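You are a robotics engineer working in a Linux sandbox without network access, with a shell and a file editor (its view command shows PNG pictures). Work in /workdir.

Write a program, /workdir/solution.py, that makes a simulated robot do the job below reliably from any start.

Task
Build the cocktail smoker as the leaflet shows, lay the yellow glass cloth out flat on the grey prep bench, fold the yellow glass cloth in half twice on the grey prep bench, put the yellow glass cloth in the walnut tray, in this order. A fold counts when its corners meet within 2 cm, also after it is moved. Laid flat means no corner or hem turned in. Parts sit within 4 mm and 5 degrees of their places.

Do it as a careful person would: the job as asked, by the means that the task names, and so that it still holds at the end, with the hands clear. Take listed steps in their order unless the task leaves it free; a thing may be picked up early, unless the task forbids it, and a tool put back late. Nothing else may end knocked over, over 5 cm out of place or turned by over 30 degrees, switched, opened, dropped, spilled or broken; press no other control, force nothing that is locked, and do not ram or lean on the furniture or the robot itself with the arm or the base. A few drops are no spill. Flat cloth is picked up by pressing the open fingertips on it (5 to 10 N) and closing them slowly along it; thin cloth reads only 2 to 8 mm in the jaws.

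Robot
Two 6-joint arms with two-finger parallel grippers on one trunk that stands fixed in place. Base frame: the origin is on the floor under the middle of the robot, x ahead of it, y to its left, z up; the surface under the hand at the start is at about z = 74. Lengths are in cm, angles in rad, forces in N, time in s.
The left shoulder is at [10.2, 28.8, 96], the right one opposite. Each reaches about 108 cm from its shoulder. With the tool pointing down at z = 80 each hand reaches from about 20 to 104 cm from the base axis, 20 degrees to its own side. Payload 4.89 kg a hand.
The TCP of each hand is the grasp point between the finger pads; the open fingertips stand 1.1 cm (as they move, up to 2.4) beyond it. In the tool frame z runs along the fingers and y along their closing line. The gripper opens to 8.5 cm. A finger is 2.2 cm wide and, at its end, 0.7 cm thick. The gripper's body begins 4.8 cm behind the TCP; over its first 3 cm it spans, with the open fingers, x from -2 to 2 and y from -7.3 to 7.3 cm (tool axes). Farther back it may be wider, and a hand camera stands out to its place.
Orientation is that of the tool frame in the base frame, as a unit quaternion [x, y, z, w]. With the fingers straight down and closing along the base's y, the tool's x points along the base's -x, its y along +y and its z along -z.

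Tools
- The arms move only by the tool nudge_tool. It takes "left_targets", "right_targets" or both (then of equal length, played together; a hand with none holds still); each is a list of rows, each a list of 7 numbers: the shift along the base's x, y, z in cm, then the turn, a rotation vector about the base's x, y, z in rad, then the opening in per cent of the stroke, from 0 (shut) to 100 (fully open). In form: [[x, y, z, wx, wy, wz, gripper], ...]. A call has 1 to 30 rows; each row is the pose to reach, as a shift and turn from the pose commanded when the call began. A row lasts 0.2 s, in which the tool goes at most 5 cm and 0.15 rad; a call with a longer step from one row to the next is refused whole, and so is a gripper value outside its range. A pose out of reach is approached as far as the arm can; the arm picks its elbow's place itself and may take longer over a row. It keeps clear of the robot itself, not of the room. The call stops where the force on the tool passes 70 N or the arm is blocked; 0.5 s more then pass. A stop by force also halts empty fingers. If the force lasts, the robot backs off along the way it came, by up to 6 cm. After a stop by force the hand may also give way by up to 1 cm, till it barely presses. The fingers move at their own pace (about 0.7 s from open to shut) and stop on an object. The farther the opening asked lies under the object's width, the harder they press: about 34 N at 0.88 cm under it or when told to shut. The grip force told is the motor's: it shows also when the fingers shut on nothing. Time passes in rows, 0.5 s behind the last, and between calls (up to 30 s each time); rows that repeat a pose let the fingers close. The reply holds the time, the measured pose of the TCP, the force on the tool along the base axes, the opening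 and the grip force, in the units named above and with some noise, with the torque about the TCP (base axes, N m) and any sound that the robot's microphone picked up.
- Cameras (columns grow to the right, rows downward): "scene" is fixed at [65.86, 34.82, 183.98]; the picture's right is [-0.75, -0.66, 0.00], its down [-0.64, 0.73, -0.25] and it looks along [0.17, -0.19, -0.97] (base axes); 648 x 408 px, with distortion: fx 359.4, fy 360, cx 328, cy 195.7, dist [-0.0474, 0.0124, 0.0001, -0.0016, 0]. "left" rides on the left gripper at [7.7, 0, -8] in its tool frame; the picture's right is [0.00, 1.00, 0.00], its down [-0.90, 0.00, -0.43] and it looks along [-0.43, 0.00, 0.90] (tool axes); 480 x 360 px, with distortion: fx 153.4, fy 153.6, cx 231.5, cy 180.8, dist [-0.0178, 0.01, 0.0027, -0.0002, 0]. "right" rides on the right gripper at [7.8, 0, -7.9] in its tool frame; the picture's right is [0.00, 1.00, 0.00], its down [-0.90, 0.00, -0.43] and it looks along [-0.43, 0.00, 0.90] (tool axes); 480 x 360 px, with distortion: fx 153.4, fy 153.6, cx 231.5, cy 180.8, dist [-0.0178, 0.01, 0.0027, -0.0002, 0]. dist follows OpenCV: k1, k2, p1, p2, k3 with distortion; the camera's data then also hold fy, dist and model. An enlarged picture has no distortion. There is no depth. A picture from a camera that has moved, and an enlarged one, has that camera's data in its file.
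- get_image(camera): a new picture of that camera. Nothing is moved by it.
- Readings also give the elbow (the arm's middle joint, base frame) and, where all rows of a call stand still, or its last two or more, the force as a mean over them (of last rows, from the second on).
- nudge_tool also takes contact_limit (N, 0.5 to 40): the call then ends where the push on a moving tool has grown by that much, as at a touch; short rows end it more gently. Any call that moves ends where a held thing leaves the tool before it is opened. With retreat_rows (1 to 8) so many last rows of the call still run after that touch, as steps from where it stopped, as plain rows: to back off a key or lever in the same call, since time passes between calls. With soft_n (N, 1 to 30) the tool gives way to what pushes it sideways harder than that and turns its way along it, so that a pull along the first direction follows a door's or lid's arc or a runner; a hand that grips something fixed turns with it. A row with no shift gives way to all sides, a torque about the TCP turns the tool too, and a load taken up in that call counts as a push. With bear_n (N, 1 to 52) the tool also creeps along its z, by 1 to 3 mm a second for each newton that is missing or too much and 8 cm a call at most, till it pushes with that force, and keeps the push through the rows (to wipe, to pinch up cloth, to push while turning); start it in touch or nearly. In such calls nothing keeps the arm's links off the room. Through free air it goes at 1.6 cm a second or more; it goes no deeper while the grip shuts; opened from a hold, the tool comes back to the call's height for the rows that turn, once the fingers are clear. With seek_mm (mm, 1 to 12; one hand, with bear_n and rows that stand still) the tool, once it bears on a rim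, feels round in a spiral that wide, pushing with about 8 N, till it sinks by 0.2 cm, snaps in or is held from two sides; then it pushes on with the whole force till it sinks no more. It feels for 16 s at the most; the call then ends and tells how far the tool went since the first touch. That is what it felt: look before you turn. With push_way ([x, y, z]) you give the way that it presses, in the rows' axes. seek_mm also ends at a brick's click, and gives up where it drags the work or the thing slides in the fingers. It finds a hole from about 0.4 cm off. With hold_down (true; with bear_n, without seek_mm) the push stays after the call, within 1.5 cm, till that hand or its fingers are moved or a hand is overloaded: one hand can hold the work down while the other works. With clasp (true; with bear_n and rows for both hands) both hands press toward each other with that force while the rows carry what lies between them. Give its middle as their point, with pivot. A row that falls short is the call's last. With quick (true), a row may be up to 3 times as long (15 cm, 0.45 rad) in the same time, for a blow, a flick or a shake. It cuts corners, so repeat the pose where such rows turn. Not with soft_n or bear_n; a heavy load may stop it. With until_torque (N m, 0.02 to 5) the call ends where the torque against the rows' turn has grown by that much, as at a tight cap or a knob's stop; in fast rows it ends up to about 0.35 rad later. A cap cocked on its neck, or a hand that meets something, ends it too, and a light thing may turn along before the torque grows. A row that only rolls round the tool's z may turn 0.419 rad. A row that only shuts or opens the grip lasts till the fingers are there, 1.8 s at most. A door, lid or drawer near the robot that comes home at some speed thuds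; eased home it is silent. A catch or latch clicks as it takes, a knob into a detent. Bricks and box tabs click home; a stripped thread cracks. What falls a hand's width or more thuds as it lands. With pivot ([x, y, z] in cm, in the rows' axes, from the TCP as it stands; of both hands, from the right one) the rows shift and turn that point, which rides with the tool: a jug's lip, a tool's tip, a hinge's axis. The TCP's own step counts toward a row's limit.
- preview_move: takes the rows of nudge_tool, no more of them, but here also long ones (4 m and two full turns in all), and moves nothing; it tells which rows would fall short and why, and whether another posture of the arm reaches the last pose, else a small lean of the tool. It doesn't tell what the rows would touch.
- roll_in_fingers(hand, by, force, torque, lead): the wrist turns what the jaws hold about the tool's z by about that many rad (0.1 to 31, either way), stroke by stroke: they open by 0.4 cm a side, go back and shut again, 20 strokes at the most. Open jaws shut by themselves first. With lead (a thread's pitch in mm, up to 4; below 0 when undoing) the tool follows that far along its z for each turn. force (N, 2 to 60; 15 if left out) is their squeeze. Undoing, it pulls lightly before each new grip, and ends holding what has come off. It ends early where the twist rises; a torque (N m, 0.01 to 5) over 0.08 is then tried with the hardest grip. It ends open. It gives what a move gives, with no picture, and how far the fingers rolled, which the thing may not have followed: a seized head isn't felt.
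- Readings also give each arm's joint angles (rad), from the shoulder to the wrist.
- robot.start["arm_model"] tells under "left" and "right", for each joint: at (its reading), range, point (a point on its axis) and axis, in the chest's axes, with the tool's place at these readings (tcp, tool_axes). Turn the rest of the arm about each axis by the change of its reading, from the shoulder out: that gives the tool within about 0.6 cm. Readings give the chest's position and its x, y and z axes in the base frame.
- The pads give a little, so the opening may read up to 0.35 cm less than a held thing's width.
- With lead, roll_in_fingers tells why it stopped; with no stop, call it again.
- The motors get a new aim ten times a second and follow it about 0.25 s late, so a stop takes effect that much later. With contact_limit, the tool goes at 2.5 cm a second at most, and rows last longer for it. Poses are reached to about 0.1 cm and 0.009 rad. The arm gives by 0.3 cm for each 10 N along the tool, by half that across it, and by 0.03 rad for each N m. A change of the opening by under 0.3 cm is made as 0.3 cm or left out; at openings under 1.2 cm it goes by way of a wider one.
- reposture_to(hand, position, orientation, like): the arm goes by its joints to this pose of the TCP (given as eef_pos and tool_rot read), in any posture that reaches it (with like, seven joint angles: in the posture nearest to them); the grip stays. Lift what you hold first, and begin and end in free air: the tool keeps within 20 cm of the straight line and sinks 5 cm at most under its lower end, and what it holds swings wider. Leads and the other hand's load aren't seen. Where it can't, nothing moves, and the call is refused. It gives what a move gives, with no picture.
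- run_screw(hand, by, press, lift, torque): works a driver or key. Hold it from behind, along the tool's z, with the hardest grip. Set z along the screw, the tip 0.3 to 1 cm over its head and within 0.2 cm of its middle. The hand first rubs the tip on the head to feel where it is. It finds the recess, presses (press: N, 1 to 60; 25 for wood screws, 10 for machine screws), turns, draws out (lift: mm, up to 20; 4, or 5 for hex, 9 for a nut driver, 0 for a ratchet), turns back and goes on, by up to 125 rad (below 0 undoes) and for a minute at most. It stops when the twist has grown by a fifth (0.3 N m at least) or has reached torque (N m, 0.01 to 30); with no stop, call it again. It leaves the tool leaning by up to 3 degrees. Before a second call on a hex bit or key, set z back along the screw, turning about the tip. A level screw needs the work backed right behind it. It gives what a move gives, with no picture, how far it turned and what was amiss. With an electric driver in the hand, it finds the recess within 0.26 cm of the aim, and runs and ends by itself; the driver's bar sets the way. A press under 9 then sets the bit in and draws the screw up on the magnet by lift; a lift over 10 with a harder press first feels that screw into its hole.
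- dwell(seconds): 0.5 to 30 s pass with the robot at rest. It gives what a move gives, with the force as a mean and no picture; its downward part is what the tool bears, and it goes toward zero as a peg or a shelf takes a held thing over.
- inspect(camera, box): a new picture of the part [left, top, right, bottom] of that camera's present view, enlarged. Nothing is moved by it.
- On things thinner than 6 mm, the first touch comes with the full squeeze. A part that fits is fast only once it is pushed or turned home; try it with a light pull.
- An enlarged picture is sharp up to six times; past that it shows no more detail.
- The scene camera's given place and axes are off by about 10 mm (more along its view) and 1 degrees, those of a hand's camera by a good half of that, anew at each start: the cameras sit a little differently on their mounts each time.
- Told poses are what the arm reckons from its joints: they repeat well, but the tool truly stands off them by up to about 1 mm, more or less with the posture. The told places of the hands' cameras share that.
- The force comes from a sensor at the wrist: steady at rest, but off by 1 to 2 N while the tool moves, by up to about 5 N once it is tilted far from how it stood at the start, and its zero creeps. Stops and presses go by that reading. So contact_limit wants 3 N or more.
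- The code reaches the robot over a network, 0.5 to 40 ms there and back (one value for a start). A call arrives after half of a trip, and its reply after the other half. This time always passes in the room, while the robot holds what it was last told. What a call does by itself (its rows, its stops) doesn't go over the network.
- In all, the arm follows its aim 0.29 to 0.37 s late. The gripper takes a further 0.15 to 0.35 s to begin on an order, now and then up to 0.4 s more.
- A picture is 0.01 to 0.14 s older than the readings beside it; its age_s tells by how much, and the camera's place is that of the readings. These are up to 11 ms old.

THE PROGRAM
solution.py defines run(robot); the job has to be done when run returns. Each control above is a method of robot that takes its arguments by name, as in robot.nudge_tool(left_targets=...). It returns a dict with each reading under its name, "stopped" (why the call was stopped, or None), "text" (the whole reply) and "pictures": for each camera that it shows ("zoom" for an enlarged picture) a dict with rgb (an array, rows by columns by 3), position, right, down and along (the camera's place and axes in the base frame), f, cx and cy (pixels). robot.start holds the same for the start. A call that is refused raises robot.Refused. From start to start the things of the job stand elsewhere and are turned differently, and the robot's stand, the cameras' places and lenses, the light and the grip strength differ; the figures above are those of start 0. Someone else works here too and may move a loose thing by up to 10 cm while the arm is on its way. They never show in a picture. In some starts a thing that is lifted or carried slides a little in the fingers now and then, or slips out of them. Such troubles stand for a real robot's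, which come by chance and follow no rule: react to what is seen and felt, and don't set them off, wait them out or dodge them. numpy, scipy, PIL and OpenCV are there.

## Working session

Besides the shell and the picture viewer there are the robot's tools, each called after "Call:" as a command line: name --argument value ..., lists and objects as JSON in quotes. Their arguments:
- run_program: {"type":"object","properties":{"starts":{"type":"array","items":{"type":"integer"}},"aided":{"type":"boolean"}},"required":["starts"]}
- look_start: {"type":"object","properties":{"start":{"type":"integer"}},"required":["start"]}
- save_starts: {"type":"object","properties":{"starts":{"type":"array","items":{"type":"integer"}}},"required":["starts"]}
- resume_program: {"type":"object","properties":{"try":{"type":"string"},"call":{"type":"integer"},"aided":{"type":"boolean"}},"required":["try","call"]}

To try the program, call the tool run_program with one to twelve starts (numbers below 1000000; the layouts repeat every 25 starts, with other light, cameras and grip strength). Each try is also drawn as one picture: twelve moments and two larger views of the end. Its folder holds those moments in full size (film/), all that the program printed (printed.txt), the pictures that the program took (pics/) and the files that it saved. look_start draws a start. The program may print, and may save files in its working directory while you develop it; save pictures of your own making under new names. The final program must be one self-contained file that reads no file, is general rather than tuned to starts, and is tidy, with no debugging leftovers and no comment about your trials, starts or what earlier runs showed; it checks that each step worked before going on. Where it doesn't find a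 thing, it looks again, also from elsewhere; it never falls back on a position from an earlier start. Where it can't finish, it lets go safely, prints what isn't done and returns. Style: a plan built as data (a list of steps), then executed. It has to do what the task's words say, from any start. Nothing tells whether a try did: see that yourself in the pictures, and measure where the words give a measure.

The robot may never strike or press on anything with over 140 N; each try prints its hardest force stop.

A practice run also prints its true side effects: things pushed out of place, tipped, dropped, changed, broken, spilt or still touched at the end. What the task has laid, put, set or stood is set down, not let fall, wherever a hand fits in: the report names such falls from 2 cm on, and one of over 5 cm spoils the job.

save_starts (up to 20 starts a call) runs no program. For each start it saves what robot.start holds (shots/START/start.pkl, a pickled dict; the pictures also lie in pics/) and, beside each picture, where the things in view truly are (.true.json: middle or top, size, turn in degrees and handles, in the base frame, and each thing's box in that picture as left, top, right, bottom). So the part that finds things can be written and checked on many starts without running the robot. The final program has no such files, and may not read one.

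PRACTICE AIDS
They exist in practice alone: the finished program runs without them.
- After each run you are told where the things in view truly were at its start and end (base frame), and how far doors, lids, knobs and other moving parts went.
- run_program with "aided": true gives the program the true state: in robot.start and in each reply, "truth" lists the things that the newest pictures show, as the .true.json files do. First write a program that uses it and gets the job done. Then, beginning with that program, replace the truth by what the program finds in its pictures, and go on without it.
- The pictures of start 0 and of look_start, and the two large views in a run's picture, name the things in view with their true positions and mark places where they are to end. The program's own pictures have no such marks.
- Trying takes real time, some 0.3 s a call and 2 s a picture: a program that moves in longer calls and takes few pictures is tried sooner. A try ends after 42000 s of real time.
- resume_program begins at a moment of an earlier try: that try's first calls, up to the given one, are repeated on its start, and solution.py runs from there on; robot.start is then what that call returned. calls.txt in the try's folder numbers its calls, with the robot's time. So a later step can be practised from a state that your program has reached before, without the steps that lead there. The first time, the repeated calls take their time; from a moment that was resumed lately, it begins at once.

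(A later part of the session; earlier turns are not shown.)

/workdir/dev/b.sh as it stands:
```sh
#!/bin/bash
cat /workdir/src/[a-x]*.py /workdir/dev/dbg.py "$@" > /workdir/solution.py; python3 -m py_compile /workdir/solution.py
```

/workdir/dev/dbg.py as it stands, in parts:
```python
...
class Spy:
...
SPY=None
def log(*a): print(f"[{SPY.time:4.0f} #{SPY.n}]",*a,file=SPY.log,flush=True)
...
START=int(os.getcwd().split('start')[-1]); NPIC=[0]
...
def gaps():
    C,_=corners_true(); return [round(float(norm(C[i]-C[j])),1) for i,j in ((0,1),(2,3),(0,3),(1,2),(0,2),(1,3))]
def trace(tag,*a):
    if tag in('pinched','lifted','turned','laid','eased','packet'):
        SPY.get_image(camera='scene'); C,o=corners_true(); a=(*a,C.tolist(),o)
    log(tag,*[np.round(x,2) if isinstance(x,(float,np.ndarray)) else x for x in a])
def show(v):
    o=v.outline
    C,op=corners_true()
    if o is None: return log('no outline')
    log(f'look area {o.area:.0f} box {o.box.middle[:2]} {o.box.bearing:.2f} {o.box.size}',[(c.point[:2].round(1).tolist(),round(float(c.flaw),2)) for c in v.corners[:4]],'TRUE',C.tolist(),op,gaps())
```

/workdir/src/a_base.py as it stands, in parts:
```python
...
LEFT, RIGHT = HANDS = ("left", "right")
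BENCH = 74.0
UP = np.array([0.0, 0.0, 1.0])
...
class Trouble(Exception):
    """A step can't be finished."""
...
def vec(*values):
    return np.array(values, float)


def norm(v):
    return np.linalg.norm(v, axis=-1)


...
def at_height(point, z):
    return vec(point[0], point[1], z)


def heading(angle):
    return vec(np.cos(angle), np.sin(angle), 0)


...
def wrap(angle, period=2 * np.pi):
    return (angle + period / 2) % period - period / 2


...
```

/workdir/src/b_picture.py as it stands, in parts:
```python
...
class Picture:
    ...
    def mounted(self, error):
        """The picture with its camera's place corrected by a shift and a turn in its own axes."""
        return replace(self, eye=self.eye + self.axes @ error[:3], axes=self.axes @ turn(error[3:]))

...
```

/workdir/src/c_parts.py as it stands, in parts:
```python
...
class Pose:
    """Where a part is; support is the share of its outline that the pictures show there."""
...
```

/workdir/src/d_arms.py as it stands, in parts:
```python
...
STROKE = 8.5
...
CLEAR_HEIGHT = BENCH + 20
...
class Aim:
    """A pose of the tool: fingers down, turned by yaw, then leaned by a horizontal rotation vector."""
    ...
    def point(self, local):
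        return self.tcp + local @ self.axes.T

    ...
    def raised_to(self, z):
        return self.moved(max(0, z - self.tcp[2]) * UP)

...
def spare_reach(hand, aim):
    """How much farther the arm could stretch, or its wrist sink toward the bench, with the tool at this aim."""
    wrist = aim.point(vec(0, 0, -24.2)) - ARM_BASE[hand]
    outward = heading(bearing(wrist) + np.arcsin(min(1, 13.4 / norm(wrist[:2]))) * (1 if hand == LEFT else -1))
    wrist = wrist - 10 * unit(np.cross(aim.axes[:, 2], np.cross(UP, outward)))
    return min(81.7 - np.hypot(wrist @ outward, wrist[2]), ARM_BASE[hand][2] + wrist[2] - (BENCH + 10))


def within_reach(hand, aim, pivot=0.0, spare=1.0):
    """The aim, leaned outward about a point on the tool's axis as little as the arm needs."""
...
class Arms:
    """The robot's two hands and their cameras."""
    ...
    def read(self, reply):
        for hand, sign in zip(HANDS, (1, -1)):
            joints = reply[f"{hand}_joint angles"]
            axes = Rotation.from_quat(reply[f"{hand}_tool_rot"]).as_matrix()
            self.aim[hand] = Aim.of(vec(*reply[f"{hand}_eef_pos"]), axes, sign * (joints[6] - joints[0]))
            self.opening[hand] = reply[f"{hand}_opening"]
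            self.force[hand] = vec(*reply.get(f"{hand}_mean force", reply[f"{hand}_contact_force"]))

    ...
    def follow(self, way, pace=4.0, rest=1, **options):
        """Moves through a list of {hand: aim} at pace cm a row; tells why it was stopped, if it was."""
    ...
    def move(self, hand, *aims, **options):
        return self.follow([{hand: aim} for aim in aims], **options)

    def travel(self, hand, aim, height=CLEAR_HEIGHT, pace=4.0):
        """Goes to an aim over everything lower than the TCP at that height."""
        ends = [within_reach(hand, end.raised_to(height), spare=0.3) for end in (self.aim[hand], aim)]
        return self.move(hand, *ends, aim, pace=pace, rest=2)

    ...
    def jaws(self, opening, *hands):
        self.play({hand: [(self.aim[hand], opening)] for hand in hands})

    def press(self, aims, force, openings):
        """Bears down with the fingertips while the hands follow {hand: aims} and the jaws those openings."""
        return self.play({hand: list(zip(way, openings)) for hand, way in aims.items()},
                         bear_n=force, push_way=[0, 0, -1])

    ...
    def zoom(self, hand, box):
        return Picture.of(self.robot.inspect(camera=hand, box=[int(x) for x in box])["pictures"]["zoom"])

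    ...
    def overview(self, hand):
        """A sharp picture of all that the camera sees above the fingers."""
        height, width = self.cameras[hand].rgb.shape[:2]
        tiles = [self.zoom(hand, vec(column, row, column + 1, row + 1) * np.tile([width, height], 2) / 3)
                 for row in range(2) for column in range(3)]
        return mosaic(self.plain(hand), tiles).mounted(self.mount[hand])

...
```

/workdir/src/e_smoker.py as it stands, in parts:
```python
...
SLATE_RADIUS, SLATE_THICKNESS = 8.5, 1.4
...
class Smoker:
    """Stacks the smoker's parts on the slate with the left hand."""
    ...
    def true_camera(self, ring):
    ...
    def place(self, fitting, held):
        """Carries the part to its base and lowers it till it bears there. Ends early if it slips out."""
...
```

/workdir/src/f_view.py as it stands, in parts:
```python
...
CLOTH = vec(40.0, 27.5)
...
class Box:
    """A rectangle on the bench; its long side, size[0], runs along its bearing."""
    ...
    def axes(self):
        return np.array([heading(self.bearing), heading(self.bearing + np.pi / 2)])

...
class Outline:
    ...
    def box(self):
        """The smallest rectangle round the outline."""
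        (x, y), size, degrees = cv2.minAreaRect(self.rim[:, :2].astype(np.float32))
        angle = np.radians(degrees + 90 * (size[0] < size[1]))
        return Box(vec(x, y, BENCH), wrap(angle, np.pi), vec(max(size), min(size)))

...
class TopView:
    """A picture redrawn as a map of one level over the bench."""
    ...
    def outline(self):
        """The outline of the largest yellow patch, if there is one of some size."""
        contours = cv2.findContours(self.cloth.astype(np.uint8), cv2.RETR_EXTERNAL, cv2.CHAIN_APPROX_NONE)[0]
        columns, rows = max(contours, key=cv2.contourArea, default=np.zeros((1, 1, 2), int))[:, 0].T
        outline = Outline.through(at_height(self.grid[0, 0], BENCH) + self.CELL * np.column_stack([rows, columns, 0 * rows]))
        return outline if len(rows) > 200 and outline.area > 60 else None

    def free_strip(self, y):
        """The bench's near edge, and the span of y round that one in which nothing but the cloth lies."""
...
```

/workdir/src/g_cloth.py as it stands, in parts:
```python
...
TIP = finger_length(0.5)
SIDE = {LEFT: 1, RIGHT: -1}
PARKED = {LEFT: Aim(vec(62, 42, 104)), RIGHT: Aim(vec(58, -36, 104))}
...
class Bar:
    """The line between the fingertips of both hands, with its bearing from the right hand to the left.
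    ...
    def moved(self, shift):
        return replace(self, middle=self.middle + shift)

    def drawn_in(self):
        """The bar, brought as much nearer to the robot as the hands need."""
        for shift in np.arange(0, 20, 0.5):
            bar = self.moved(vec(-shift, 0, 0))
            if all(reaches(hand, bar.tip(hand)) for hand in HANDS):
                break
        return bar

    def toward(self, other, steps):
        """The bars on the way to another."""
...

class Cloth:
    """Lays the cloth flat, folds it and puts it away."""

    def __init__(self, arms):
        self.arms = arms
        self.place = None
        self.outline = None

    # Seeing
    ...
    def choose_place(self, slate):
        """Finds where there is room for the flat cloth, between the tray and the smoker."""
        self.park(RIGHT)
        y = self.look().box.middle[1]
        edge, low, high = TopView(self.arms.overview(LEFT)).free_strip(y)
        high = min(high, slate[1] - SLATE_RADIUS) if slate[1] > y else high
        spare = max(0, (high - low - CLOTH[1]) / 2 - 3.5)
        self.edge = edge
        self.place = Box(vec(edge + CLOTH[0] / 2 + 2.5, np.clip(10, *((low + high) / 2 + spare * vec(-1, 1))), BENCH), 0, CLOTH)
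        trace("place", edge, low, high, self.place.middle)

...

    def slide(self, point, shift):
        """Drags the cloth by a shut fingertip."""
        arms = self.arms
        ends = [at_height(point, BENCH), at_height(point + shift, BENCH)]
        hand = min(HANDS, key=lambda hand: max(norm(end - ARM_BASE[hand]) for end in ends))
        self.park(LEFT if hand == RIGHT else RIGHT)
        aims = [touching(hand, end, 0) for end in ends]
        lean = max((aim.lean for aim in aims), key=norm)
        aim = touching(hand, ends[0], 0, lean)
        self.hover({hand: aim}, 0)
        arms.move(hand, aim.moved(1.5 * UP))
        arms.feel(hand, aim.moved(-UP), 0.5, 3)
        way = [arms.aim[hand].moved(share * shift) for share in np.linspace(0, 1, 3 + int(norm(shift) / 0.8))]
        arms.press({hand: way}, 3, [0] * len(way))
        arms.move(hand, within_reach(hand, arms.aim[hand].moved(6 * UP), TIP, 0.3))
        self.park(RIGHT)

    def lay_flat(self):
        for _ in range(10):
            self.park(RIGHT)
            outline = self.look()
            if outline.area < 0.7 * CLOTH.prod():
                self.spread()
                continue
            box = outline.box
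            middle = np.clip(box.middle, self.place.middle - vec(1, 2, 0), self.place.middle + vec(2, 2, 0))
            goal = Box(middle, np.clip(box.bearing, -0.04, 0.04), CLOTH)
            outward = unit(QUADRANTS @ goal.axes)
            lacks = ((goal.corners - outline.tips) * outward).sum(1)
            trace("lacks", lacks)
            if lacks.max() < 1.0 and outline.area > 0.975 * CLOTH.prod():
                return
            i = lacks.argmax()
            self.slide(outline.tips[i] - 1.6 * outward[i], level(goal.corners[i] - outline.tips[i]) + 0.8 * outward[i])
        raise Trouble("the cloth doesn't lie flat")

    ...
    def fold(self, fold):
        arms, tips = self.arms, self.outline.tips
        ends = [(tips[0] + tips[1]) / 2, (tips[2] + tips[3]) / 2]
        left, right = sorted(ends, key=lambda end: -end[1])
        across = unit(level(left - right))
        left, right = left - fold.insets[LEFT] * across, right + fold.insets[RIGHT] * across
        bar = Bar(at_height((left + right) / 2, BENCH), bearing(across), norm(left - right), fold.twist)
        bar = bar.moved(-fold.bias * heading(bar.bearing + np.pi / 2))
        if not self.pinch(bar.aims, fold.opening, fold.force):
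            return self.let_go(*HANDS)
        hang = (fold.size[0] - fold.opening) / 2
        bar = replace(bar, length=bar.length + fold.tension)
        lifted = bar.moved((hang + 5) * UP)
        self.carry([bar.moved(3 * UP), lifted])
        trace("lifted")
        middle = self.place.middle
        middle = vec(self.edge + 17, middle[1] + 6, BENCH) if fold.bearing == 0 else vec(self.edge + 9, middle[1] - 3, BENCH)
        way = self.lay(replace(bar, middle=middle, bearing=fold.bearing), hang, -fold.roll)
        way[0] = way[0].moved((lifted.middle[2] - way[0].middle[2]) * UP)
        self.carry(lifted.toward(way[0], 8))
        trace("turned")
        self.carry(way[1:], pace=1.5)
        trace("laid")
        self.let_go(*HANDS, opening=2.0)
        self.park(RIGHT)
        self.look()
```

View /workdir/view/a.png

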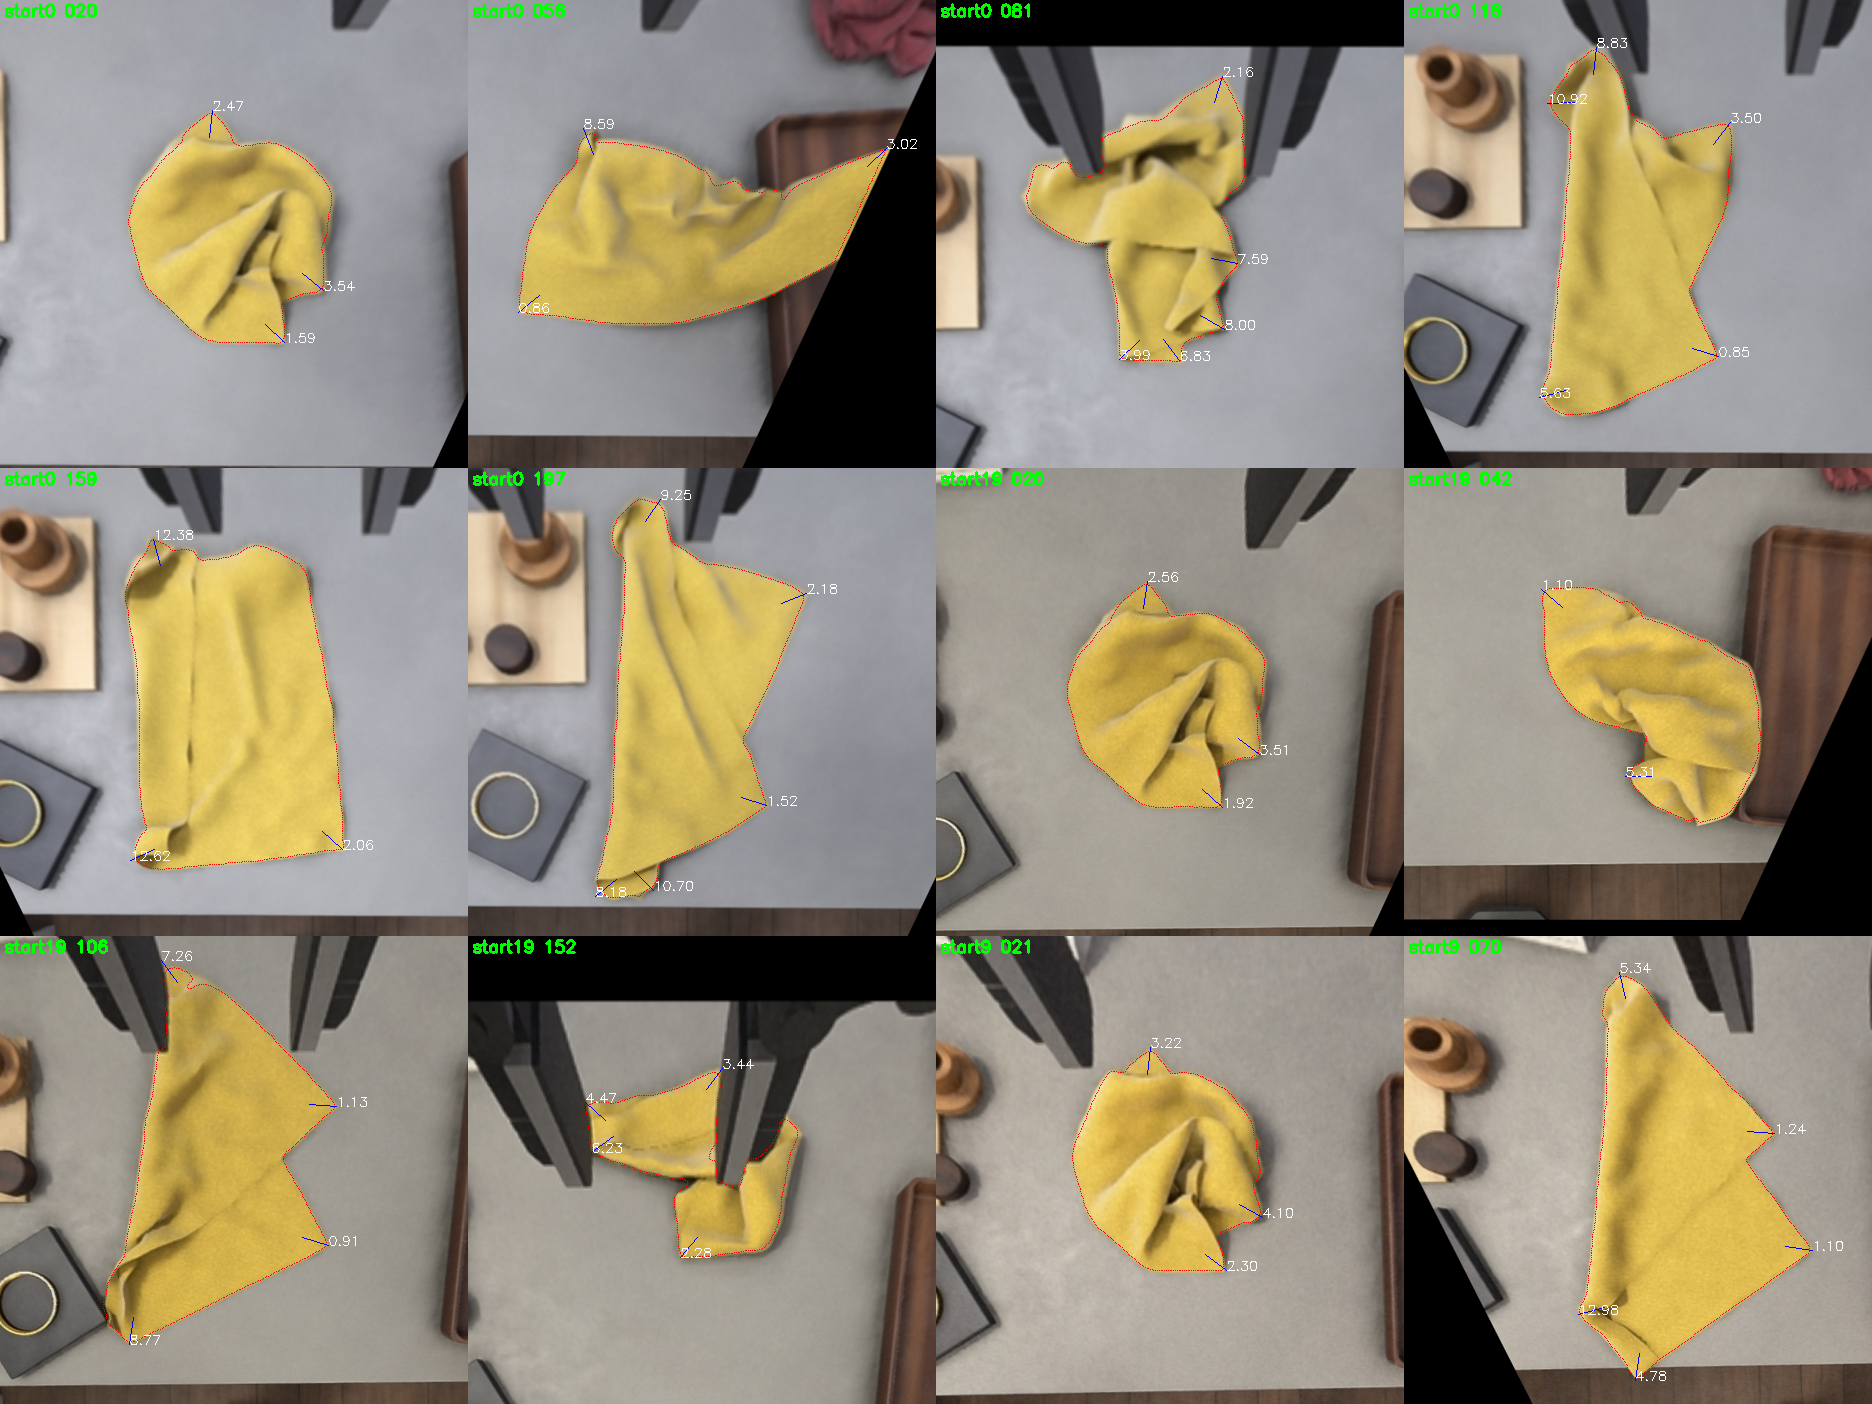

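```bash
cd /workdir; python3 - <<'EOF'
s=open('src/g_cloth.py').read()
a=s.index("class Cloth:"); b=s.index("    def slide(self")
s=s[:a]+'''class Slip(Exception):
    """The cloth isn't in a hand that should hold it."""


class Cloth:
    """Lays the cloth flat, folds it and puts it away."""

    def __init__(self, arms):
        self.arms = arms
        self.edge = self.place = self.view = None

    # Seeing

    def park(self, hand):
        self.arms.travel(hand, PARKED[hand])

    def view_from(self, hand, x, y):
        """What the hand's camera sees from high above a place."""
        self.arms.grip[hand] = STROKE
        self.arms.travel(hand, within_reach(hand, Aim(vec(x, y, BENCH + 30))))
        return TopView(self.arms.zoom(hand, (70, 0, 400, 250)).mounted(self.arms.mount[hand]))

    def choose_place(self, slate):
        """Finds where there is room for the flat cloth, between the tray and the smoker."""
        y = self.look().box.middle[1]
        edge, low, high = TopView(self.arms.overview(LEFT)).free_strip(y)
        high = min(high, slate[1] - SLATE_RADIUS) if slate[1] > y else high
        spare = max(0, (high - low - CLOTH[1]) / 2 - 3.5)
        self.edge = edge
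        self.place = Box(vec(edge + CLOTH[0] / 2 + 2.5, np.clip(10, *((low + high) / 2 + spare * vec(-1, 1))), BENCH), 0, CLOTH)
        trace("place", edge, low, high, self.place.middle)

    def look(self):
        """The cloth's outline, seen from above where it was last and else from elsewhere."""
        self.park(RIGHT)
        last = self.view.outline.box.middle[1] if self.view else 8
        for y in (np.clip(last, 2, 30), 25, 45):
            view = self.view_from(LEFT, self.place.middle[0] if self.place else 78, y)
            if view.outline:
                self.view = view
                show(view)
                return view.outline
        raise Trouble("the cloth wasn't found")

    # Gripping

    def hover(self, aims, opening):
        """Brings the hands, one after the other, over places on the bench."""
        for hand, aim in aims.items():
            self.arms.grip[hand] = opening
            self.arms.travel(hand, within_reach(hand, aim.moved(6 * UP), TIP, spare=0.3))

    def pinch(self, aims, opening, force=7.0):
        """Presses the open fingertips on the cloth and shuts them along it."""
        arms = self.arms
        self.hover(aims, opening)
        arms.follow([{hand: aim.moved((height + 1.1 * np.sin(norm(aim.lean))) * UP) for hand, aim in aims.items()}
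                     for height in (1.5, 0.2)], pace=2.5)
        openings = [opening, *np.arange(opening, 1.2, -1.1), 1.2, 0]
        arms.press({hand: [arms.aim[hand]] * len(openings) for hand in aims}, force, openings)
        trace("pinched", [arms.opening[hand] for hand in aims])
        self.carry([{hand: arms.aim[hand].moved(3 * UP) for hand in aims}])

    def holds(self, hand):
        return self.arms.grip[hand] == 0 and self.arms.opening[hand] > 0.1

    def carry(self, way, pace=2.0, **options):
        """Moves the hands, which hold the cloth, through bars or {hand: aim}."""
        way = [goal.aims if isinstance(goal, Bar) else goal for goal in way]
        self.arms.follow(way, pace=pace, **options)
        if not all(self.holds(hand) for hand in way[0]):
            raise Slip

    def unpinch(self, hands, opening, force=4.0):
        """Presses the fingertips on the bench and opens them along it, which takes their pleat out."""
        openings = [0, 0, *np.arange(1.2, opening, 1.1), opening]
        self.arms.press({hand: [self.arms.aim[hand]] * len(openings) for hand in hands}, force, openings)

    def let_go(self, hands, opening=2.5):
        arms = self.arms
        arms.jaws(opening, *hands)
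        arms.follow([{hand: within_reach(hand, arms.aim[hand].moved(-3 * arms.aim[hand].axes[:, 2] + height * UP), TIP, 0.3)
                      for hand in hands} for height in (1, 8)], pace=2)
        for hand in sorted(hands, reverse=True):
            arms.move(hand, within_reach(hand, arms.aim[hand].raised_to(CLEAR_HEIGHT), TIP, 0.3))

    def lay(self, bar, hang, roll=0.0):
        """Lays down what hangs so far from a bar: the bar ends on the bench where it is given,
        coming from its right, so that the cloth trails behind it."""
        ahead = heading(bar.bearing + np.pi / 2)
        way = [replace(bar, roll=roll * share).moved(-behind * hang * ahead + (height * hang + 0.8) * UP).drawn_in()
               for behind, height, share in ((1.2, 1.15, 1), (1.15, 0.95, 1), (0.95, 0.78, 1), (0.6, 0.5, 1), (0.25, 0.2, 1), (0, 0, 1))]
        return way

    # Laying flat

    def corner_aim(self, hand, corner):
        """The aim for a pinch along the hem that leads from a corner to the other hand."""
        hem, yaw = corner.inward - SIDE[hand] * np.pi / 4, wrap(corner.inward + SIDE[hand] * np.pi / 4)
        tip = at_height(corner.point + VAR[0] * heading(hem) + VAR[1] * heading(yaw), BENCH)
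        return Aim(tip + TIP * UP, yaw if abs(yaw) < 2.3 else wrap(yaw, np.pi))

    def take_corner(self, hand, corners):
        aims = [aim for aim in (self.corner_aim(hand, corner) for corner in corners) if spare_reach(hand, aim) > 1]
        if not aims:
            raise Slip
        self.pinch({hand: aims[0]}, VAR[2])

    def spread(self):
        """Takes two corners, stretches the edge between them and lays the cloth down from it."""
        arms, x, y = self.arms, self.edge + 15, self.place.middle[1] - 6
        self.park(LEFT)
        self.take_corner(RIGHT, self.view.corners)
        self.carry([{RIGHT: aim} for aim in (arms.aim[RIGHT].moved(5 * UP), Aim(vec(x, y - 13, BENCH + 33)),
                                             within_reach(RIGHT, Aim(vec(x + 7, y - 24, BENCH + 18), 0, vec(0.3, 0, 0))))], 3)
        held = arms.aim[RIGHT].tcp
        view = self.view_from(LEFT, x + 3, y + 8)
        show(view)
        corners = [c for c in view.corners if c.point[1] > held[1] + 13]
        self.take_corner(LEFT, sorted(corners, key=lambda c: c.flaw + 0.2 * abs(norm(c.point - held) - 35)))
        bar = Bar(vec(x, y, BENCH + 30), np.pi / 2, 20, {LEFT: -np.pi / 2, RIGHT: -np.pi / 2}, splay=0.3)
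        self.carry([bar], pace=3)
        self.carry([replace(bar, length=46)], pace=0.35, contact_limit=3.5)
        tips = [arms.aim[hand].point(TIP * UP) for hand in HANDS]
        bar = replace(bar, length=norm(tips[0] - tips[1]) - 1.0)
        trace("stretched", bar.length, arms.force[LEFT], arms.force[RIGHT])
        self.carry([bar], rest=3)
        trace("eased", arms.force[LEFT], arms.force[RIGHT])
        end = Bar(self.place.middle + vec(0, CLOTH[1] / 2 - 1.5, 0), 0, bar.length, bar.twist)
        way = self.lay(end, CLOTH[1] - 2)
        self.carry(bar.toward(way[0], 10), pace=2.5)
        self.carry(way[1:], pace=1.5)
        trace("laid")
        self.unpinch(HANDS, VAR[2] + 1)
        self.let_go(HANDS, VAR[2] + 1)

'''+s[b:]
s=s.replace("            self.park(RIGHT)\n            outline = self.look()","            outline = self.look()").replace("self.outline.tips","self.view.outline.tips")
open('src/g_cloth.py','w').write(s)
EOF
cat > dev/r3.py <<'EOF'

VAR=[(2.5,1.0,4.4),(2.5,1.5,4.4),(1.5,1.5,3.0),(2.0,1.2,3.4),(1.5,1.0,3.0),(2.5,1.2,3.2)][START%6]
def begin(robot):
    global SPY
    robot=SPY=Spy(robot)
    arms=Arms(robot); smoker=Smoker(arms); cloth=Cloth(arms)
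    arms.travel(RIGHT,PARKED[RIGHT])
    robot.get_image(camera='scene'); slate=vec(*SPY.truth['serving slate']['centre'])
    smoker.true_camera(Pose(at_height(slate,75.4),UP))
    cloth.choose_place(slate)
    return cloth
def run(robot):
    try:
        cloth=begin(robot); log(VAR)
        cloth.look()
        cloth.spread(); o=cloth.look(); print(VAR,round(o.area),gaps())
    except Exception as e: print('TROUBLE',repr(e)); log(traceback.format_exc())
EOF
dev/b.sh dev/r3.py
```

```text
(no output)
```

Call:
run_program --starts '[0,1,2,3,4,5,6,7,8,9,10,11]' --aided true

```text
start 0: the program ran to its end; ended at 115 s after 57 calls; force stops 0; side effects: none; picture: runs/028_start0/film.png
truly, at the start (base frame, cm): serving slate middle [67.6, 31.7, 75.1], turned -116.0 degrees; small rocks glass middle [90.2, 48.8, 77.8], turned -44.0 degrees; oak smoker top middle [93.7, 28.8, 77.0], turned -179.0 degrees; steel burner cup middle [84.3, 37.9, 76.2], turned -179.0 degrees; dark smoker lid middle [83.4, 31.5, 75.9], turned 87.0 degrees; yellow glass cloth middle [81.9, -1.3, 76.0], its own corners [[84.1, -10.0, 74.1], [72.7, -2.2, 74.4], [70.1, -5.6, 74.4], [95.0, 2.1, 74.1]], 34% lying open; grey prep bench top [96.8, 2.3, 74.0], turned -90.0 degrees; cloth tray top [75.5, -36.6, 74.6], turned -86.0 degrees; walnut tray middle [75.5, -36.6, 75.3], turned -86.0 degrees; smoker board middle [89.4, 33.5, 74.4], turned -89.0 degrees
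truly, at the end (base frame, cm): serving slate middle [67.6, 31.7, 75.1], turned -116.0 degrees; small rocks glass middle [90.2, 48.8, 77.8], turned -44.0 degrees; oak smoker top middle [93.7, 28.8, 77.0], turned -179.0 degrees; steel burner cup middle [84.3, 37.9, 76.2], turned -179.0 degrees; dark smoker lid middle [83.4, 31.5, 75.9], turned 87.0 degrees; yellow glass cloth middle [80.3, 5.7, 74.2], its own corners [[100.2, -7.6, 74.1], [60.7, -7.2, 74.1], [61.4, 19.3, 74.4], [98.6, 19.4, 74.1]], 98% lying open; grey prep bench top [96.8, 2.3, 74.0], turned -90.0 degrees; cloth tray top [75.5, -36.6, 74.6], turned -86.0 degrees; walnut tray middle [75.5, -36.6, 75.3], turned -86.0 degrees; small white bowl middle [65.3, -62.2, 75.4], turned 180.0 degrees; smoker board middle [89.4, 33.5, 74.4], turned -89.0 degrees
(2.5, 1.0, 4.4) 1031 [39.5, 37.2, 27.0, 26.5, 47.2, 46.3]

start 1: the program ran to its end; ended at 112 s after 57 calls; force stops 0; side effects: none; picture: runs/028_start1/film.png
truly, at the start (base frame, cm): serving slate middle [66.4, 44.3, 75.1], turned 167.0 degrees; small rocks glass middle [85.7, 58.8, 77.8], turned 95.0 degrees; oak smoker top middle [90.9, 35.4, 77.0], turned -159.0 degrees; steel burner cup middle [80.4, 49.0, 76.2], turned -144.0 degrees; dark smoker lid middle [80.7, 42.1, 75.9], turned 68.0 degrees; yellow glass cloth middle [81.9, 8.7, 76.0], its own corners [[84.1, 0.0, 74.1], [72.7, 7.8, 74.4], [70.1, 4.4, 74.4], [95.0, 12.1, 74.1]], 34% lying open; grey prep bench top [96.8, 12.3, 74.0], turned -90.0 degrees; cloth tray top [76.2, -19.1, 74.6], turned -80.0 degrees; walnut tray middle [76.2, -19.1, 75.3], turned -80.0 degrees
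truly, at the end (base frame, cm): serving slate middle [66.4, 44.3, 75.1], turned 167.0 degrees; small rocks glass middle [85.7, 58.8, 77.8], turned 95.0 degrees; oak smoker top middle [90.9, 35.4, 77.0], turned -159.0 degrees; steel burner cup middle [80.4, 49.0, 76.2], turned -144.0 degrees; dark smoker lid middle [80.7, 42.1, 75.9], turned 68.0 degrees; yellow glass cloth middle [80.1, 13.3, 74.2], its own corners [[100.4, 1.2, 74.1], [61.2, 0.2, 74.1], [62.2, 26.5, 74.1], [98.2, 26.7, 74.1]], 93% lying open; grey prep bench top [96.8, 12.3, 74.0], turned -90.0 degrees; cloth tray top [76.2, -19.1, 74.6], turned -80.0 degrees; small white bowl middle [65.3, -52.2, 75.4], turned 180.0 degrees; walnut tray middle [76.2, -19.1, 75.3], turned -80.0 degrees; cedar block middle [78.3, -59.2, 78.9], turned -90.0 degrees
(2.5, 1.5, 4.4) 999 [39.2, 36.0, 25.6, 26.3, 45.8, 45.5]

start 2: the program ran to its end; ended at 114 s after 57 calls; force stops 0; side effects: none; picture: runs/028_start2/film.png
truly, at the start (base frame, cm): serving slate middle [64.6, 37.2, 75.1], turned -105.0 degrees; small rocks glass middle [96.2, 48.8, 78.3], turned -103.0 degrees; oak smoker top middle [88.6, 38.9, 77.0], turned 175.0 degrees; steel burner cup middle [81.3, 53.7, 76.2], turned 76.0 degrees; dark smoker lid middle [80.4, 35.3, 75.9], turned -79.0 degrees; yellow glass cloth middle [81.9, 8.7, 76.0], its own corners [[84.1, 0.0, 74.1], [72.7, 7.8, 74.4], [70.1, 4.4, 74.4], [95.0, 12.1, 74.1]], 34% lying open; grey prep bench top [96.8, 12.3, 74.0], turned -90.0 degrees; cloth tray top [79.3, -30.8, 74.6], turned -90.0 degrees; smoker board middle [84.8, 44.1, 74.4], turned -95.0 degrees; walnut tray middle [79.3, -30.8, 75.3], turned -90.0 degrees
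truly, at the end (base frame, cm): serving slate middle [64.6, 37.2, 75.1], turned -105.0 degrees; small rocks glass middle [96.2, 48.8, 78.3], turned -103.0 degrees; oak smoker top middle [88.6, 38.9, 77.0], turned 175.0 degrees; steel burner cup middle [81.3, 53.7, 76.2], turned 76.0 degrees; dark smoker lid middle [80.4, 35.3, 75.9], turned -79.0 degrees; yellow glass cloth middle [79.1, 10.7, 74.1], its own corners [[98.5, -3.2, 74.1], [59.1, -1.9, 74.1], [61.3, 24.6, 75.4], [97.8, 24.2, 74.1]], 96% lying open; grey prep bench top [96.8, 12.3, 74.0], turned -90.0 degrees; cloth tray top [79.3, -30.8, 74.6], turned -90.0 degrees; small white bowl middle [65.3, -52.2, 75.4], turned 180.0 degrees; walnut tray middle [79.3, -30.8, 75.3], turned -90.0 degrees; cedar block middle [78.3, -59.2, 78.9], turned -90.0 degrees
(1.5, 1.5, 3.0) 1036 [39.4, 36.5, 27.4, 26.6, 46.5, 46.7]

start 3: the program ran to its end; ended at 112 s after 57 calls; force stops 0; side effects: none; picture: runs/028_start3/film.png
truly, at the start (base frame, cm): serving slate middle [65.5, 27.3, 75.1], turned -97.0 degrees; small rocks glass middle [96.6, 39.6, 78.4], turned 5.0 degrees; oak smoker top middle [95.0, 26.7, 77.0], turned -162.0 degrees; steel burner cup middle [81.0, 44.5, 75.4], turned -129.0 degrees; dark smoker lid middle [82.3, 34.0, 75.9], turned -13.0 degrees; yellow glass cloth middle [81.9, -1.2, 76.0], its own corners [[84.1, -10.0, 74.1], [72.7, -2.1, 74.4], [70.1, -5.6, 74.4], [95.0, 2.2, 74.1]], 34% lying open; grey prep bench top [96.8, 2.3, 74.0], turned -90.0 degrees; cloth tray top [77.9, -37.1, 74.6], turned -88.0 degrees; smoker board middle [87.0, 33.0, 74.4], turned -83.0 degrees
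truly, at the end (base frame, cm): serving slate middle [65.5, 27.3, 75.1], turned -97.0 degrees; small rocks glass middle [96.6, 39.6, 78.4], turned 5.0 degrees; oak smoker top middle [95.0, 26.7, 77.0], turned -162.0 degrees; steel burner cup middle [81.0, 44.5, 75.4], turned -129.0 degrees; dark smoker lid middle [82.3, 34.0, 75.9], turned -13.0 degrees; yellow glass cloth middle [79.1, 2.3, 74.1], its own corners [[98.9, -11.1, 74.1], [59.3, -10.7, 74.1], [60.4, 16.2, 74.1], [98.1, 15.7, 74.1]], 97% lying open; grey prep bench top [96.8, 2.3, 74.0], turned -90.0 degrees; cloth tray top [77.9, -37.1, 74.6], turned -88.0 degrees; walnut tray middle [77.9, -37.1, 75.3], turned -88.0 degrees; small white bowl middle [65.3, -62.2, 75.4], turned 180.0 degrees; smoker board middle [87.0, 33.0, 74.4], turned -83.0 degrees
(2.0, 1.2, 3.4) 1039 [39.6, 37.7, 26.8, 26.9, 47.2, 46.9]

start 4: the program ran to its end; ended at 115 s after 57 calls; force stops 0; side effects: none; picture: runs/028_start4/film.png
truly, at the start (base frame, cm): serving slate middle [65.4, 30.4, 75.1], turned 33.0 degrees; small rocks glass middle [93.4, 38.5, 78.7], turned 74.0 degrees; oak smoker top middle [96.1, 25.8, 76.7], turned 45.0 degrees; steel burner cup middle [82.5, 40.6, 76.2], turned 174.0 degrees; dark smoker lid middle [77.6, 27.8, 75.6], turned -9.0 degrees; yellow glass cloth middle [81.9, -1.3, 76.0], its own corners [[84.1, -10.0, 74.1], [72.7, -2.2, 74.4], [70.1, -5.6, 74.4], [95.0, 2.1, 74.1]], 34% lying open; grey prep bench top [96.8, 2.3, 74.0], turned -90.0 degrees; cloth tray top [77.4, -28.6, 74.6], turned -82.0 degrees; walnut tray middle [77.4, -28.6, 75.3], turned -82.0 degrees; smoker board middle [87.1, 35.7, 74.4], turned -96.0 degrees
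truly, at the end (base frame, cm): serving slate middle [65.4, 30.4, 75.1], turned 33.0 degrees; small rocks glass middle [93.4, 38.5, 78.7], turned 74.0 degrees; oak smoker top middle [96.1, 25.8, 76.7], turned 45.0 degrees; steel burner cup middle [82.5, 40.6, 76.2], turned 174.0 degrees; dark smoker lid middle [77.6, 27.8, 75.6], turned -9.0 degrees; yellow glass cloth middle [79.6, 5.0, 74.1], its own corners [[99.4, -8.6, 74.1], [59.9, -7.6, 74.1], [61.0, 18.7, 74.6], [97.9, 18.0, 74.1]], 97% lying open; grey prep bench top [96.8, 2.3, 74.0], turned -90.0 degrees; cloth tray top [77.4, -28.6, 74.6], turned -82.0 degrees; walnut tray middle [77.4, -28.6, 75.3], turned -82.0 degrees; small white bowl middle [65.3, -62.2, 75.4], turned 180.0 degrees
(1.5, 1.0, 3.0) 1033 [39.5, 36.9, 26.6, 26.3, 47.1, 45.8]

start 5: the program ran to its end; ended at 66 s after 41 calls; force stops 0; side effects: glass cloth is still touched; picture: runs/028_start5/film.png
truly, at the start (base frame, cm): serving slate middle [66.8, 45.9, 75.1], turned -16.0 degrees; small rocks glass middle [88.9, 48.5, 78.7], turned -53.0 degrees; oak smoker top middle [95.8, 37.4, 76.7], turned -62.0 degrees; steel burner cup middle [79.6, 45.6, 76.2], turned -107.0 degrees; dark smoker lid middle [85.6, 35.7, 75.9], turned 155.0 degrees; yellow glass cloth middle [81.9, 8.7, 76.0], its own corners [[84.1, 0.0, 74.1], [72.7, 7.8, 74.4], [70.1, 4.4, 74.4], [95.0, 12.1, 74.1]], 34% lying open; grey prep bench top [96.8, 12.3, 74.0], turned -90.0 degrees; cloth tray top [74.5, -30.6, 74.6], turned -93.0 degrees
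truly, at the end (base frame, cm): serving slate middle [66.8, 45.9, 75.1], turned -16.0 degrees; small rocks glass middle [88.9, 48.5, 78.7], turned -53.0 degrees; oak smoker top middle [95.8, 37.4, 76.7], turned -62.0 degrees; steel burner cup middle [79.6, 45.6, 76.2], turned -107.0 degrees; dark smoker lid middle [85.6, 35.7, 75.9], turned 155.0 degrees; yellow glass cloth middle [81.1, -8.9, 77.4], its own corners [[87.6, 0.2, 74.1], [76.5, -16.6, 74.1], [77.0, -20.0, 88.6], [67.1, 1.4, 74.1]], 38% lying open; grey prep bench top [96.8, 12.3, 74.0], turned -90.0 degrees; cloth tray top [74.5, -30.6, 74.6], turned -93.0 degrees; walnut tray middle [74.5, -30.6, 75.3], turned -93.0 degrees; red t-shirt middle [107.9, -28.2, 78.2], its own corners (two of the hem, then the upper outer ends) [[95.6, -28.4, 74.4], [109.4, -26.2, 74.1], [98.7, -40.8, 74.2], [100.6, -22.1, 74.1]], the middle of its top edge [120.8, -31.2, 74.4], 13% lying open; small white bowl middle [65.3, -52.2, 75.4], turned 180.0 degrees
TROUBLE Slip()

start 6: the program ran to its end; ended at 110 s after 57 calls; force stops 0; side effects: none; picture: runs/028_start6/film.png
truly, at the start (base frame, cm): serving slate middle [65.1, 29.4, 75.1], turned 158.0 degrees; small rocks glass middle [94.0, 46.1, 78.4], turned 126.0 degrees; oak smoker top middle [90.8, 28.7, 77.0], turned -131.0 degrees; steel burner cup middle [82.8, 42.3, 76.2], turned 160.0 degrees; dark smoker lid middle [79.0, 29.3, 75.9], turned 24.0 degrees; yellow glass cloth middle [81.9, -1.3, 76.0], its own corners [[84.1, -10.0, 74.1], [72.7, -2.2, 74.4], [70.1, -5.6, 74.4], [95.0, 2.1, 74.1]], 34% lying open; grey prep bench top [96.8, 2.3, 74.0], turned -90.0 degrees; cloth tray top [76.7, -34.6, 74.6], turned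 -86.0 degrees; walnut tray middle [76.7, -34.6, 75.3], turned -86.0 degrees; smoker board middle [84.8, 36.4, 74.4], turned -99.0 degrees
truly, at the end (base frame, cm): serving slate middle [65.1, 29.4, 75.1], turned 158.0 degrees; small rocks glass middle [94.0, 46.1, 78.4], turned 126.0 degrees; oak smoker top middle [90.8, 28.7, 77.0], turned -131.0 degrees; steel burner cup middle [82.8, 42.3, 76.2], turned 160.0 degrees; dark smoker lid middle [79.0, 29.3, 75.9], turned 24.0 degrees; yellow glass cloth middle [79.9, 3.0, 74.2], its own corners [[99.5, -10.6, 74.1], [60.1, -9.3, 74.1], [62.6, 16.9, 74.1], [98.3, 16.6, 74.1]], 96% lying open; grey prep bench top [96.8, 2.3, 74.0], turned -90.0 degrees; cloth tray top [76.7, -34.6, 74.6], turned -86.0 degrees; walnut tray middle [76.7, -34.6, 75.3], turned -86.0 degrees; small white bowl middle [65.3, -62.2, 75.4], turned 180.0 degrees
(2.5, 1.0, 4.4) 1024 [39.4, 35.7, 27.2, 26.3, 46.0, 46.2]

start 7: the program ran to its end; ended at 116 s after 57 calls; force stops 0; side effects: none; picture: runs/028_start7/film.png
truly, at the start (base frame, cm): serving slate middle [66.4, 44.5, 75.1], turned 89.0 degrees; small rocks glass middle [89.0, 63.5, 77.8], turned -42.0 degrees; oak smoker top middle [96.2, 39.5, 77.0], turned 148.0 degrees; steel burner cup middle [84.3, 52.6, 76.2], turned 171.0 degrees; dark smoker lid middle [80.2, 40.8, 75.9], turned 170.0 degrees; yellow glass cloth middle [81.9, 13.7, 76.0], its own corners [[84.1, 5.0, 74.1], [72.7, 12.8, 74.4], [70.1, 9.4, 74.4], [95.0, 17.1, 74.1]], 34% lying open; grey prep bench top [96.8, 17.3, 74.0], turned -90.0 degrees; cloth tray top [75.3, -16.5, 74.6], turned -96.0 degrees; walnut tray middle [75.3, -16.5, 75.3], turned -96.0 degrees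; smoker board middle [88.5, 47.4, 74.4], turned -99.0 degrees
truly, at the end (base frame, cm): serving slate middle [66.4, 44.5, 75.1], turned 89.0 degrees; small rocks glass middle [89.0, 63.5, 77.8], turned -42.0 degrees; oak smoker top middle [96.2, 39.5, 77.0], turned 148.0 degrees; steel burner cup middle [84.3, 52.6, 76.2], turned 171.0 degrees; dark smoker lid middle [80.2, 40.8, 75.9], turned 170.0 degrees; yellow glass cloth middle [80.3, 14.6, 74.2], its own corners [[100.7, 2.4, 74.1], [60.9, 0.9, 74.1], [61.8, 28.1, 74.1], [99.0, 28.2, 74.1]], 97% lying open; grey prep bench top [96.8, 17.3, 74.0], turned -90.0 degrees; cloth tray top [75.3, -16.5, 74.6], turned -96.0 degrees; small white bowl middle [65.3, -47.2, 75.4], turned 180.0 degrees; cedar block middle [78.3, -54.2, 78.9], turned -90.0 degrees; walnut tray middle [75.3, -16.5, 75.3], turned -96.0 degrees; smoker board middle [88.5, 47.4, 74.4], turned -99.0 degrees
(2.5, 1.5, 4.4) 1034 [39.8, 37.2, 25.9, 27.2, 46.6, 46.9]

start 8: the program ran to its end; ended at 114 s after 57 calls; force stops 0; side effects: none; picture: runs/028_start8/film.png
truly, at the start (base frame, cm): serving slate middle [66.8, 35.5, 75.1], turned 20.0 degrees; small rocks glass middle [95.2, 54.0, 77.8], turned 26.0 degrees; oak smoker top middle [95.3, 35.2, 77.0], turned -61.0 degrees; steel burner cup middle [82.1, 46.2, 76.2], turned 39.0 degrees; dark smoker lid middle [82.3, 31.8, 75.9], turned 37.0 degrees; yellow glass cloth middle [81.9, 3.7, 76.0], its own corners [[84.1, -5.0, 74.1], [72.7, 2.8, 74.4], [70.1, -0.6, 74.4], [95.0, 7.1, 74.1]], 34% lying open; grey prep bench top [96.8, 7.3, 74.0], turned -90.0 degrees; cloth tray top [78.0, -30.0, 74.6], turned -97.0 degrees; walnut tray middle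 [78.0, -30.0, 75.3], turned -97.0 degrees
truly, at the end (base frame, cm): serving slate middle [66.8, 35.5, 75.1], turned 20.0 degrees; small rocks glass middle [95.2, 54.0, 77.8], turned 26.0 degrees; oak smoker top middle [95.3, 35.2, 77.0], turned -61.0 degrees; steel burner cup middle [82.1, 46.2, 76.2], turned 39.0 degrees; dark smoker lid middle [82.3, 31.8, 75.9], turned 37.0 degrees; yellow glass cloth middle [78.8, 10.9, 74.1], its own corners [[98.6, -2.4, 74.1], [59.1, -2.5, 74.1], [59.7, 24.3, 74.4], [97.7, 24.2, 74.1]], 99% lying open; grey prep bench top [96.8, 7.3, 74.0], turned -90.0 degrees; cloth tray top [78.0, -30.0, 74.6], turned -97.0 degrees; walnut tray middle [78.0, -30.0, 75.3], turned -97.0 degrees; small white bowl middle [65.3, -57.2, 75.4], turned 180.0 degrees; cedar block middle [78.3, -64.2, 78.9], turned -90.0 degrees
(1.5, 1.5, 3.0) 1062 [39.5, 38.0, 26.6, 26.8, 47.2, 46.9]

start 9: the program ran to its end; ended at 92 s after 46 calls; force stops 0; side effects: glass cloth is still touched; picture: runs/028_start9/film.png
truly, at the start (base frame, cm): serving slate middle [71.8, 42.8, 75.1], turned -59.0 degrees; small rocks glass middle [94.7, 63.1, 77.8], turned -27.0 degrees; oak smoker top middle [95.9, 38.7, 76.6], turned 148.0 degrees; steel burner cup middle [86.5, 59.1, 76.2], turned 89.0 degrees; dark smoker lid middle [85.5, 39.4, 75.7], turned -90.0 degrees; yellow glass cloth middle [86.9, 13.8, 76.0], its own corners [[89.1, 5.0, 74.1], [77.7, 12.9, 74.4], [75.1, 9.4, 74.4], [100.0, 17.2, 74.1]], 34% lying open; grey prep bench top [101.8, 17.3, 74.0], turned -90.0 degrees; cloth tray top [80.0, -20.4, 74.6], turned -89.0 degrees; walnut tray middle [80.0, -20.4, 75.3], turned -89.0 degrees
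truly, at the end (base frame, cm): serving slate middle [71.8, 42.8, 75.1], turned -59.0 degrees; small rocks glass middle [94.7, 63.1, 77.8], turned -27.0 degrees; oak smoker top middle [95.9, 38.7, 76.6], turned 148.0 degrees; steel burner cup middle [86.5, 59.1, 76.2], turned 89.0 degrees; dark smoker lid middle [85.5, 39.4, 75.7], turned -90.0 degrees; yellow glass cloth middle [64.8, -12.4, 85.1], its own corners [[77.5, -15.3, 74.7], [48.3, -13.8, 87.4], [62.7, -7.0, 104.0], [72.2, -6.0, 74.7]], 18% lying open; grey prep bench top [101.8, 17.3, 74.0], turned -90.0 degrees; cloth tray top [80.0, -20.4, 74.6], turned -89.0 degrees; red t-shirt middle [112.9, -23.2, 78.2], its own corners (two of the hem, then the upper outer ends) [[100.6, -23.4, 74.4], [114.4, -21.2, 74.1], [103.7, -35.8, 74.2], [105.6, -17.0, 74.1]], the middle of its top edge [125.8, -26.2, 74.4], 13% lying open; walnut tray middle [80.0, -20.4, 75.3], turned -89.0 degrees
TROUBLE Slip()

start 10: the program ran to its end; ended at 75 s after 41 calls; force stops 0; side effects: glass cloth is still touched; picture: runs/028_start10/film.png
truly, at the start (base frame, cm): serving slate middle [67.2, 53.3, 75.1], turned 4.0 degrees; small rocks glass middle [86.1, 63.8, 77.8], turned 22.0 degrees; oak smoker top middle [92.3, 42.7, 77.0], turned -8.0 degrees; steel burner cup middle [82.3, 48.8, 76.2], turned 99.0 degrees; dark smoker lid middle [82.5, 40.6, 75.9], turned -144.0 degrees; yellow glass cloth middle [81.9, 13.7, 76.0], its own corners [[84.1, 5.0, 74.1], [72.7, 12.8, 74.4], [70.1, 9.4, 74.4], [95.0, 17.1, 74.1]], 34% lying open; grey prep bench top [96.8, 17.3, 74.0], turned -90.0 degrees; cloth tray top [77.9, -20.2, 74.6], turned -97.0 degrees; smoker board middle [87.2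, 47.0, 74.4], turned -97.0 degrees; walnut tray middle [77.9, -20.2, 75.3], turned -97.0 degrees
truly, at the end (base frame, cm): serving slate middle [67.2, 53.3, 75.1], turned 4.0 degrees; small rocks glass middle [86.1, 63.8, 77.8], turned 22.0 degrees; oak smoker top middle [92.3, 42.7, 77.0], turned -8.0 degrees; steel burner cup middle [82.3, 48.8, 76.2], turned 99.0 degrees; dark smoker lid middle [82.5, 40.6, 75.9], turned -144.0 degrees; yellow glass cloth middle [80.5, -6.1, 77.6], its own corners [[86.4, 3.9, 74.1], [77.3, -16.7, 74.8], [78.0, -18.5, 89.6], [67.6, 6.1, 74.1]], 39% lying open; grey prep bench top [96.8, 17.3, 74.0], turned -90.0 degrees; cloth tray top [77.9, -20.2, 74.6], turned -97.0 degrees; walnut tray middle [77.9, -20.2, 75.3], turned -97.0 degrees; red t-shirt middle [107.9, -23.2, 78.2], its own corners (two of the hem, then the upper outer ends) [[95.6, -23.4, 74.4], [109.4, -21.2, 74.1], [98.7, -35.8, 74.2], [100.6, -17.1, 74.1]], the middle of its top edge [120.8, -26.2, 74.4], 13% lying open; small white bowl middle [65.3, -47.2, 75.4], turned 180.0 degrees; folded red t-shirt middle [91.4, -56.5, 76.9], turned -89.0 degrees; folded red t-shirt middle [90.8, -55.9, 75.0], turned -91.0 degrees
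TROUBLE Slip()

start 11: the program ran to its end; ended at 90 s after 46 calls; force stops 0; side effects: glass cloth is still touched; picture: runs/028_start11/film.png
truly, at the start (base frame, cm): serving slate middle [66.9, 54.8, 75.1], turned -33.0 degrees; small rocks glass middle [93.5, 63.1, 78.7], turned 91.0 degrees; oak smoker top middle [94.2, 48.8, 77.0], turned -177.0 degrees; steel burner cup middle [82.8, 59.9, 76.2], turned -169.0 degrees; dark smoker lid middle [81.2, 48.6, 75.9], turned 0.0 degrees; yellow glass cloth middle [82.0, 18.7, 76.0], its own corners [[84.1, 10.0, 74.1], [72.7, 17.8, 74.4], [70.1, 14.4, 74.4], [95.0, 22.1, 74.1]], 34% lying open; grey prep bench top [96.8, 22.3, 74.0], turned -90.0 degrees; cloth tray top [77.1, -17.6, 74.6], turned -88.0 degrees
truly, at the end (base frame, cm): serving slate middle [66.9, 54.8, 75.1], turned -33.0 degrees; small rocks glass middle [93.5, 63.1, 78.7], turned 91.0 degrees; oak smoker top middle [94.2, 48.8, 77.0], turned -177.0 degrees; steel burner cup middle [82.8, 59.9, 76.2], turned -169.0 degrees; dark smoker lid middle [81.2, 48.6, 75.9], turned 0.0 degrees; yellow glass cloth middle [65.7, -8.2, 84.6], its own corners [[75.5, -2.3, 74.1], [65.7, -17.1, 81.7], [60.9, -7.4, 103.5], [69.1, 0.5, 74.1]], 19% lying open; grey prep bench top [96.8, 22.3, 74.0], turned -90.0 degrees; cloth tray top [77.1, -17.6, 74.6], turned -88.0 degrees; walnut tray middle [77.1, -17.6, 75.3], turned -88.0 degrees; red t-shirt middle [107.9, -18.2, 78.2], its own corners (two of the hem, then the upper outer ends) [[95.6, -18.4, 74.4], [109.4, -16.2, 74.1], [98.7, -30.8, 74.2], [100.6, -12.1, 74.1]], the middle of its top edge [120.8, -21.2, 74.4], 13% lying open
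TROUBLE Slip()
```

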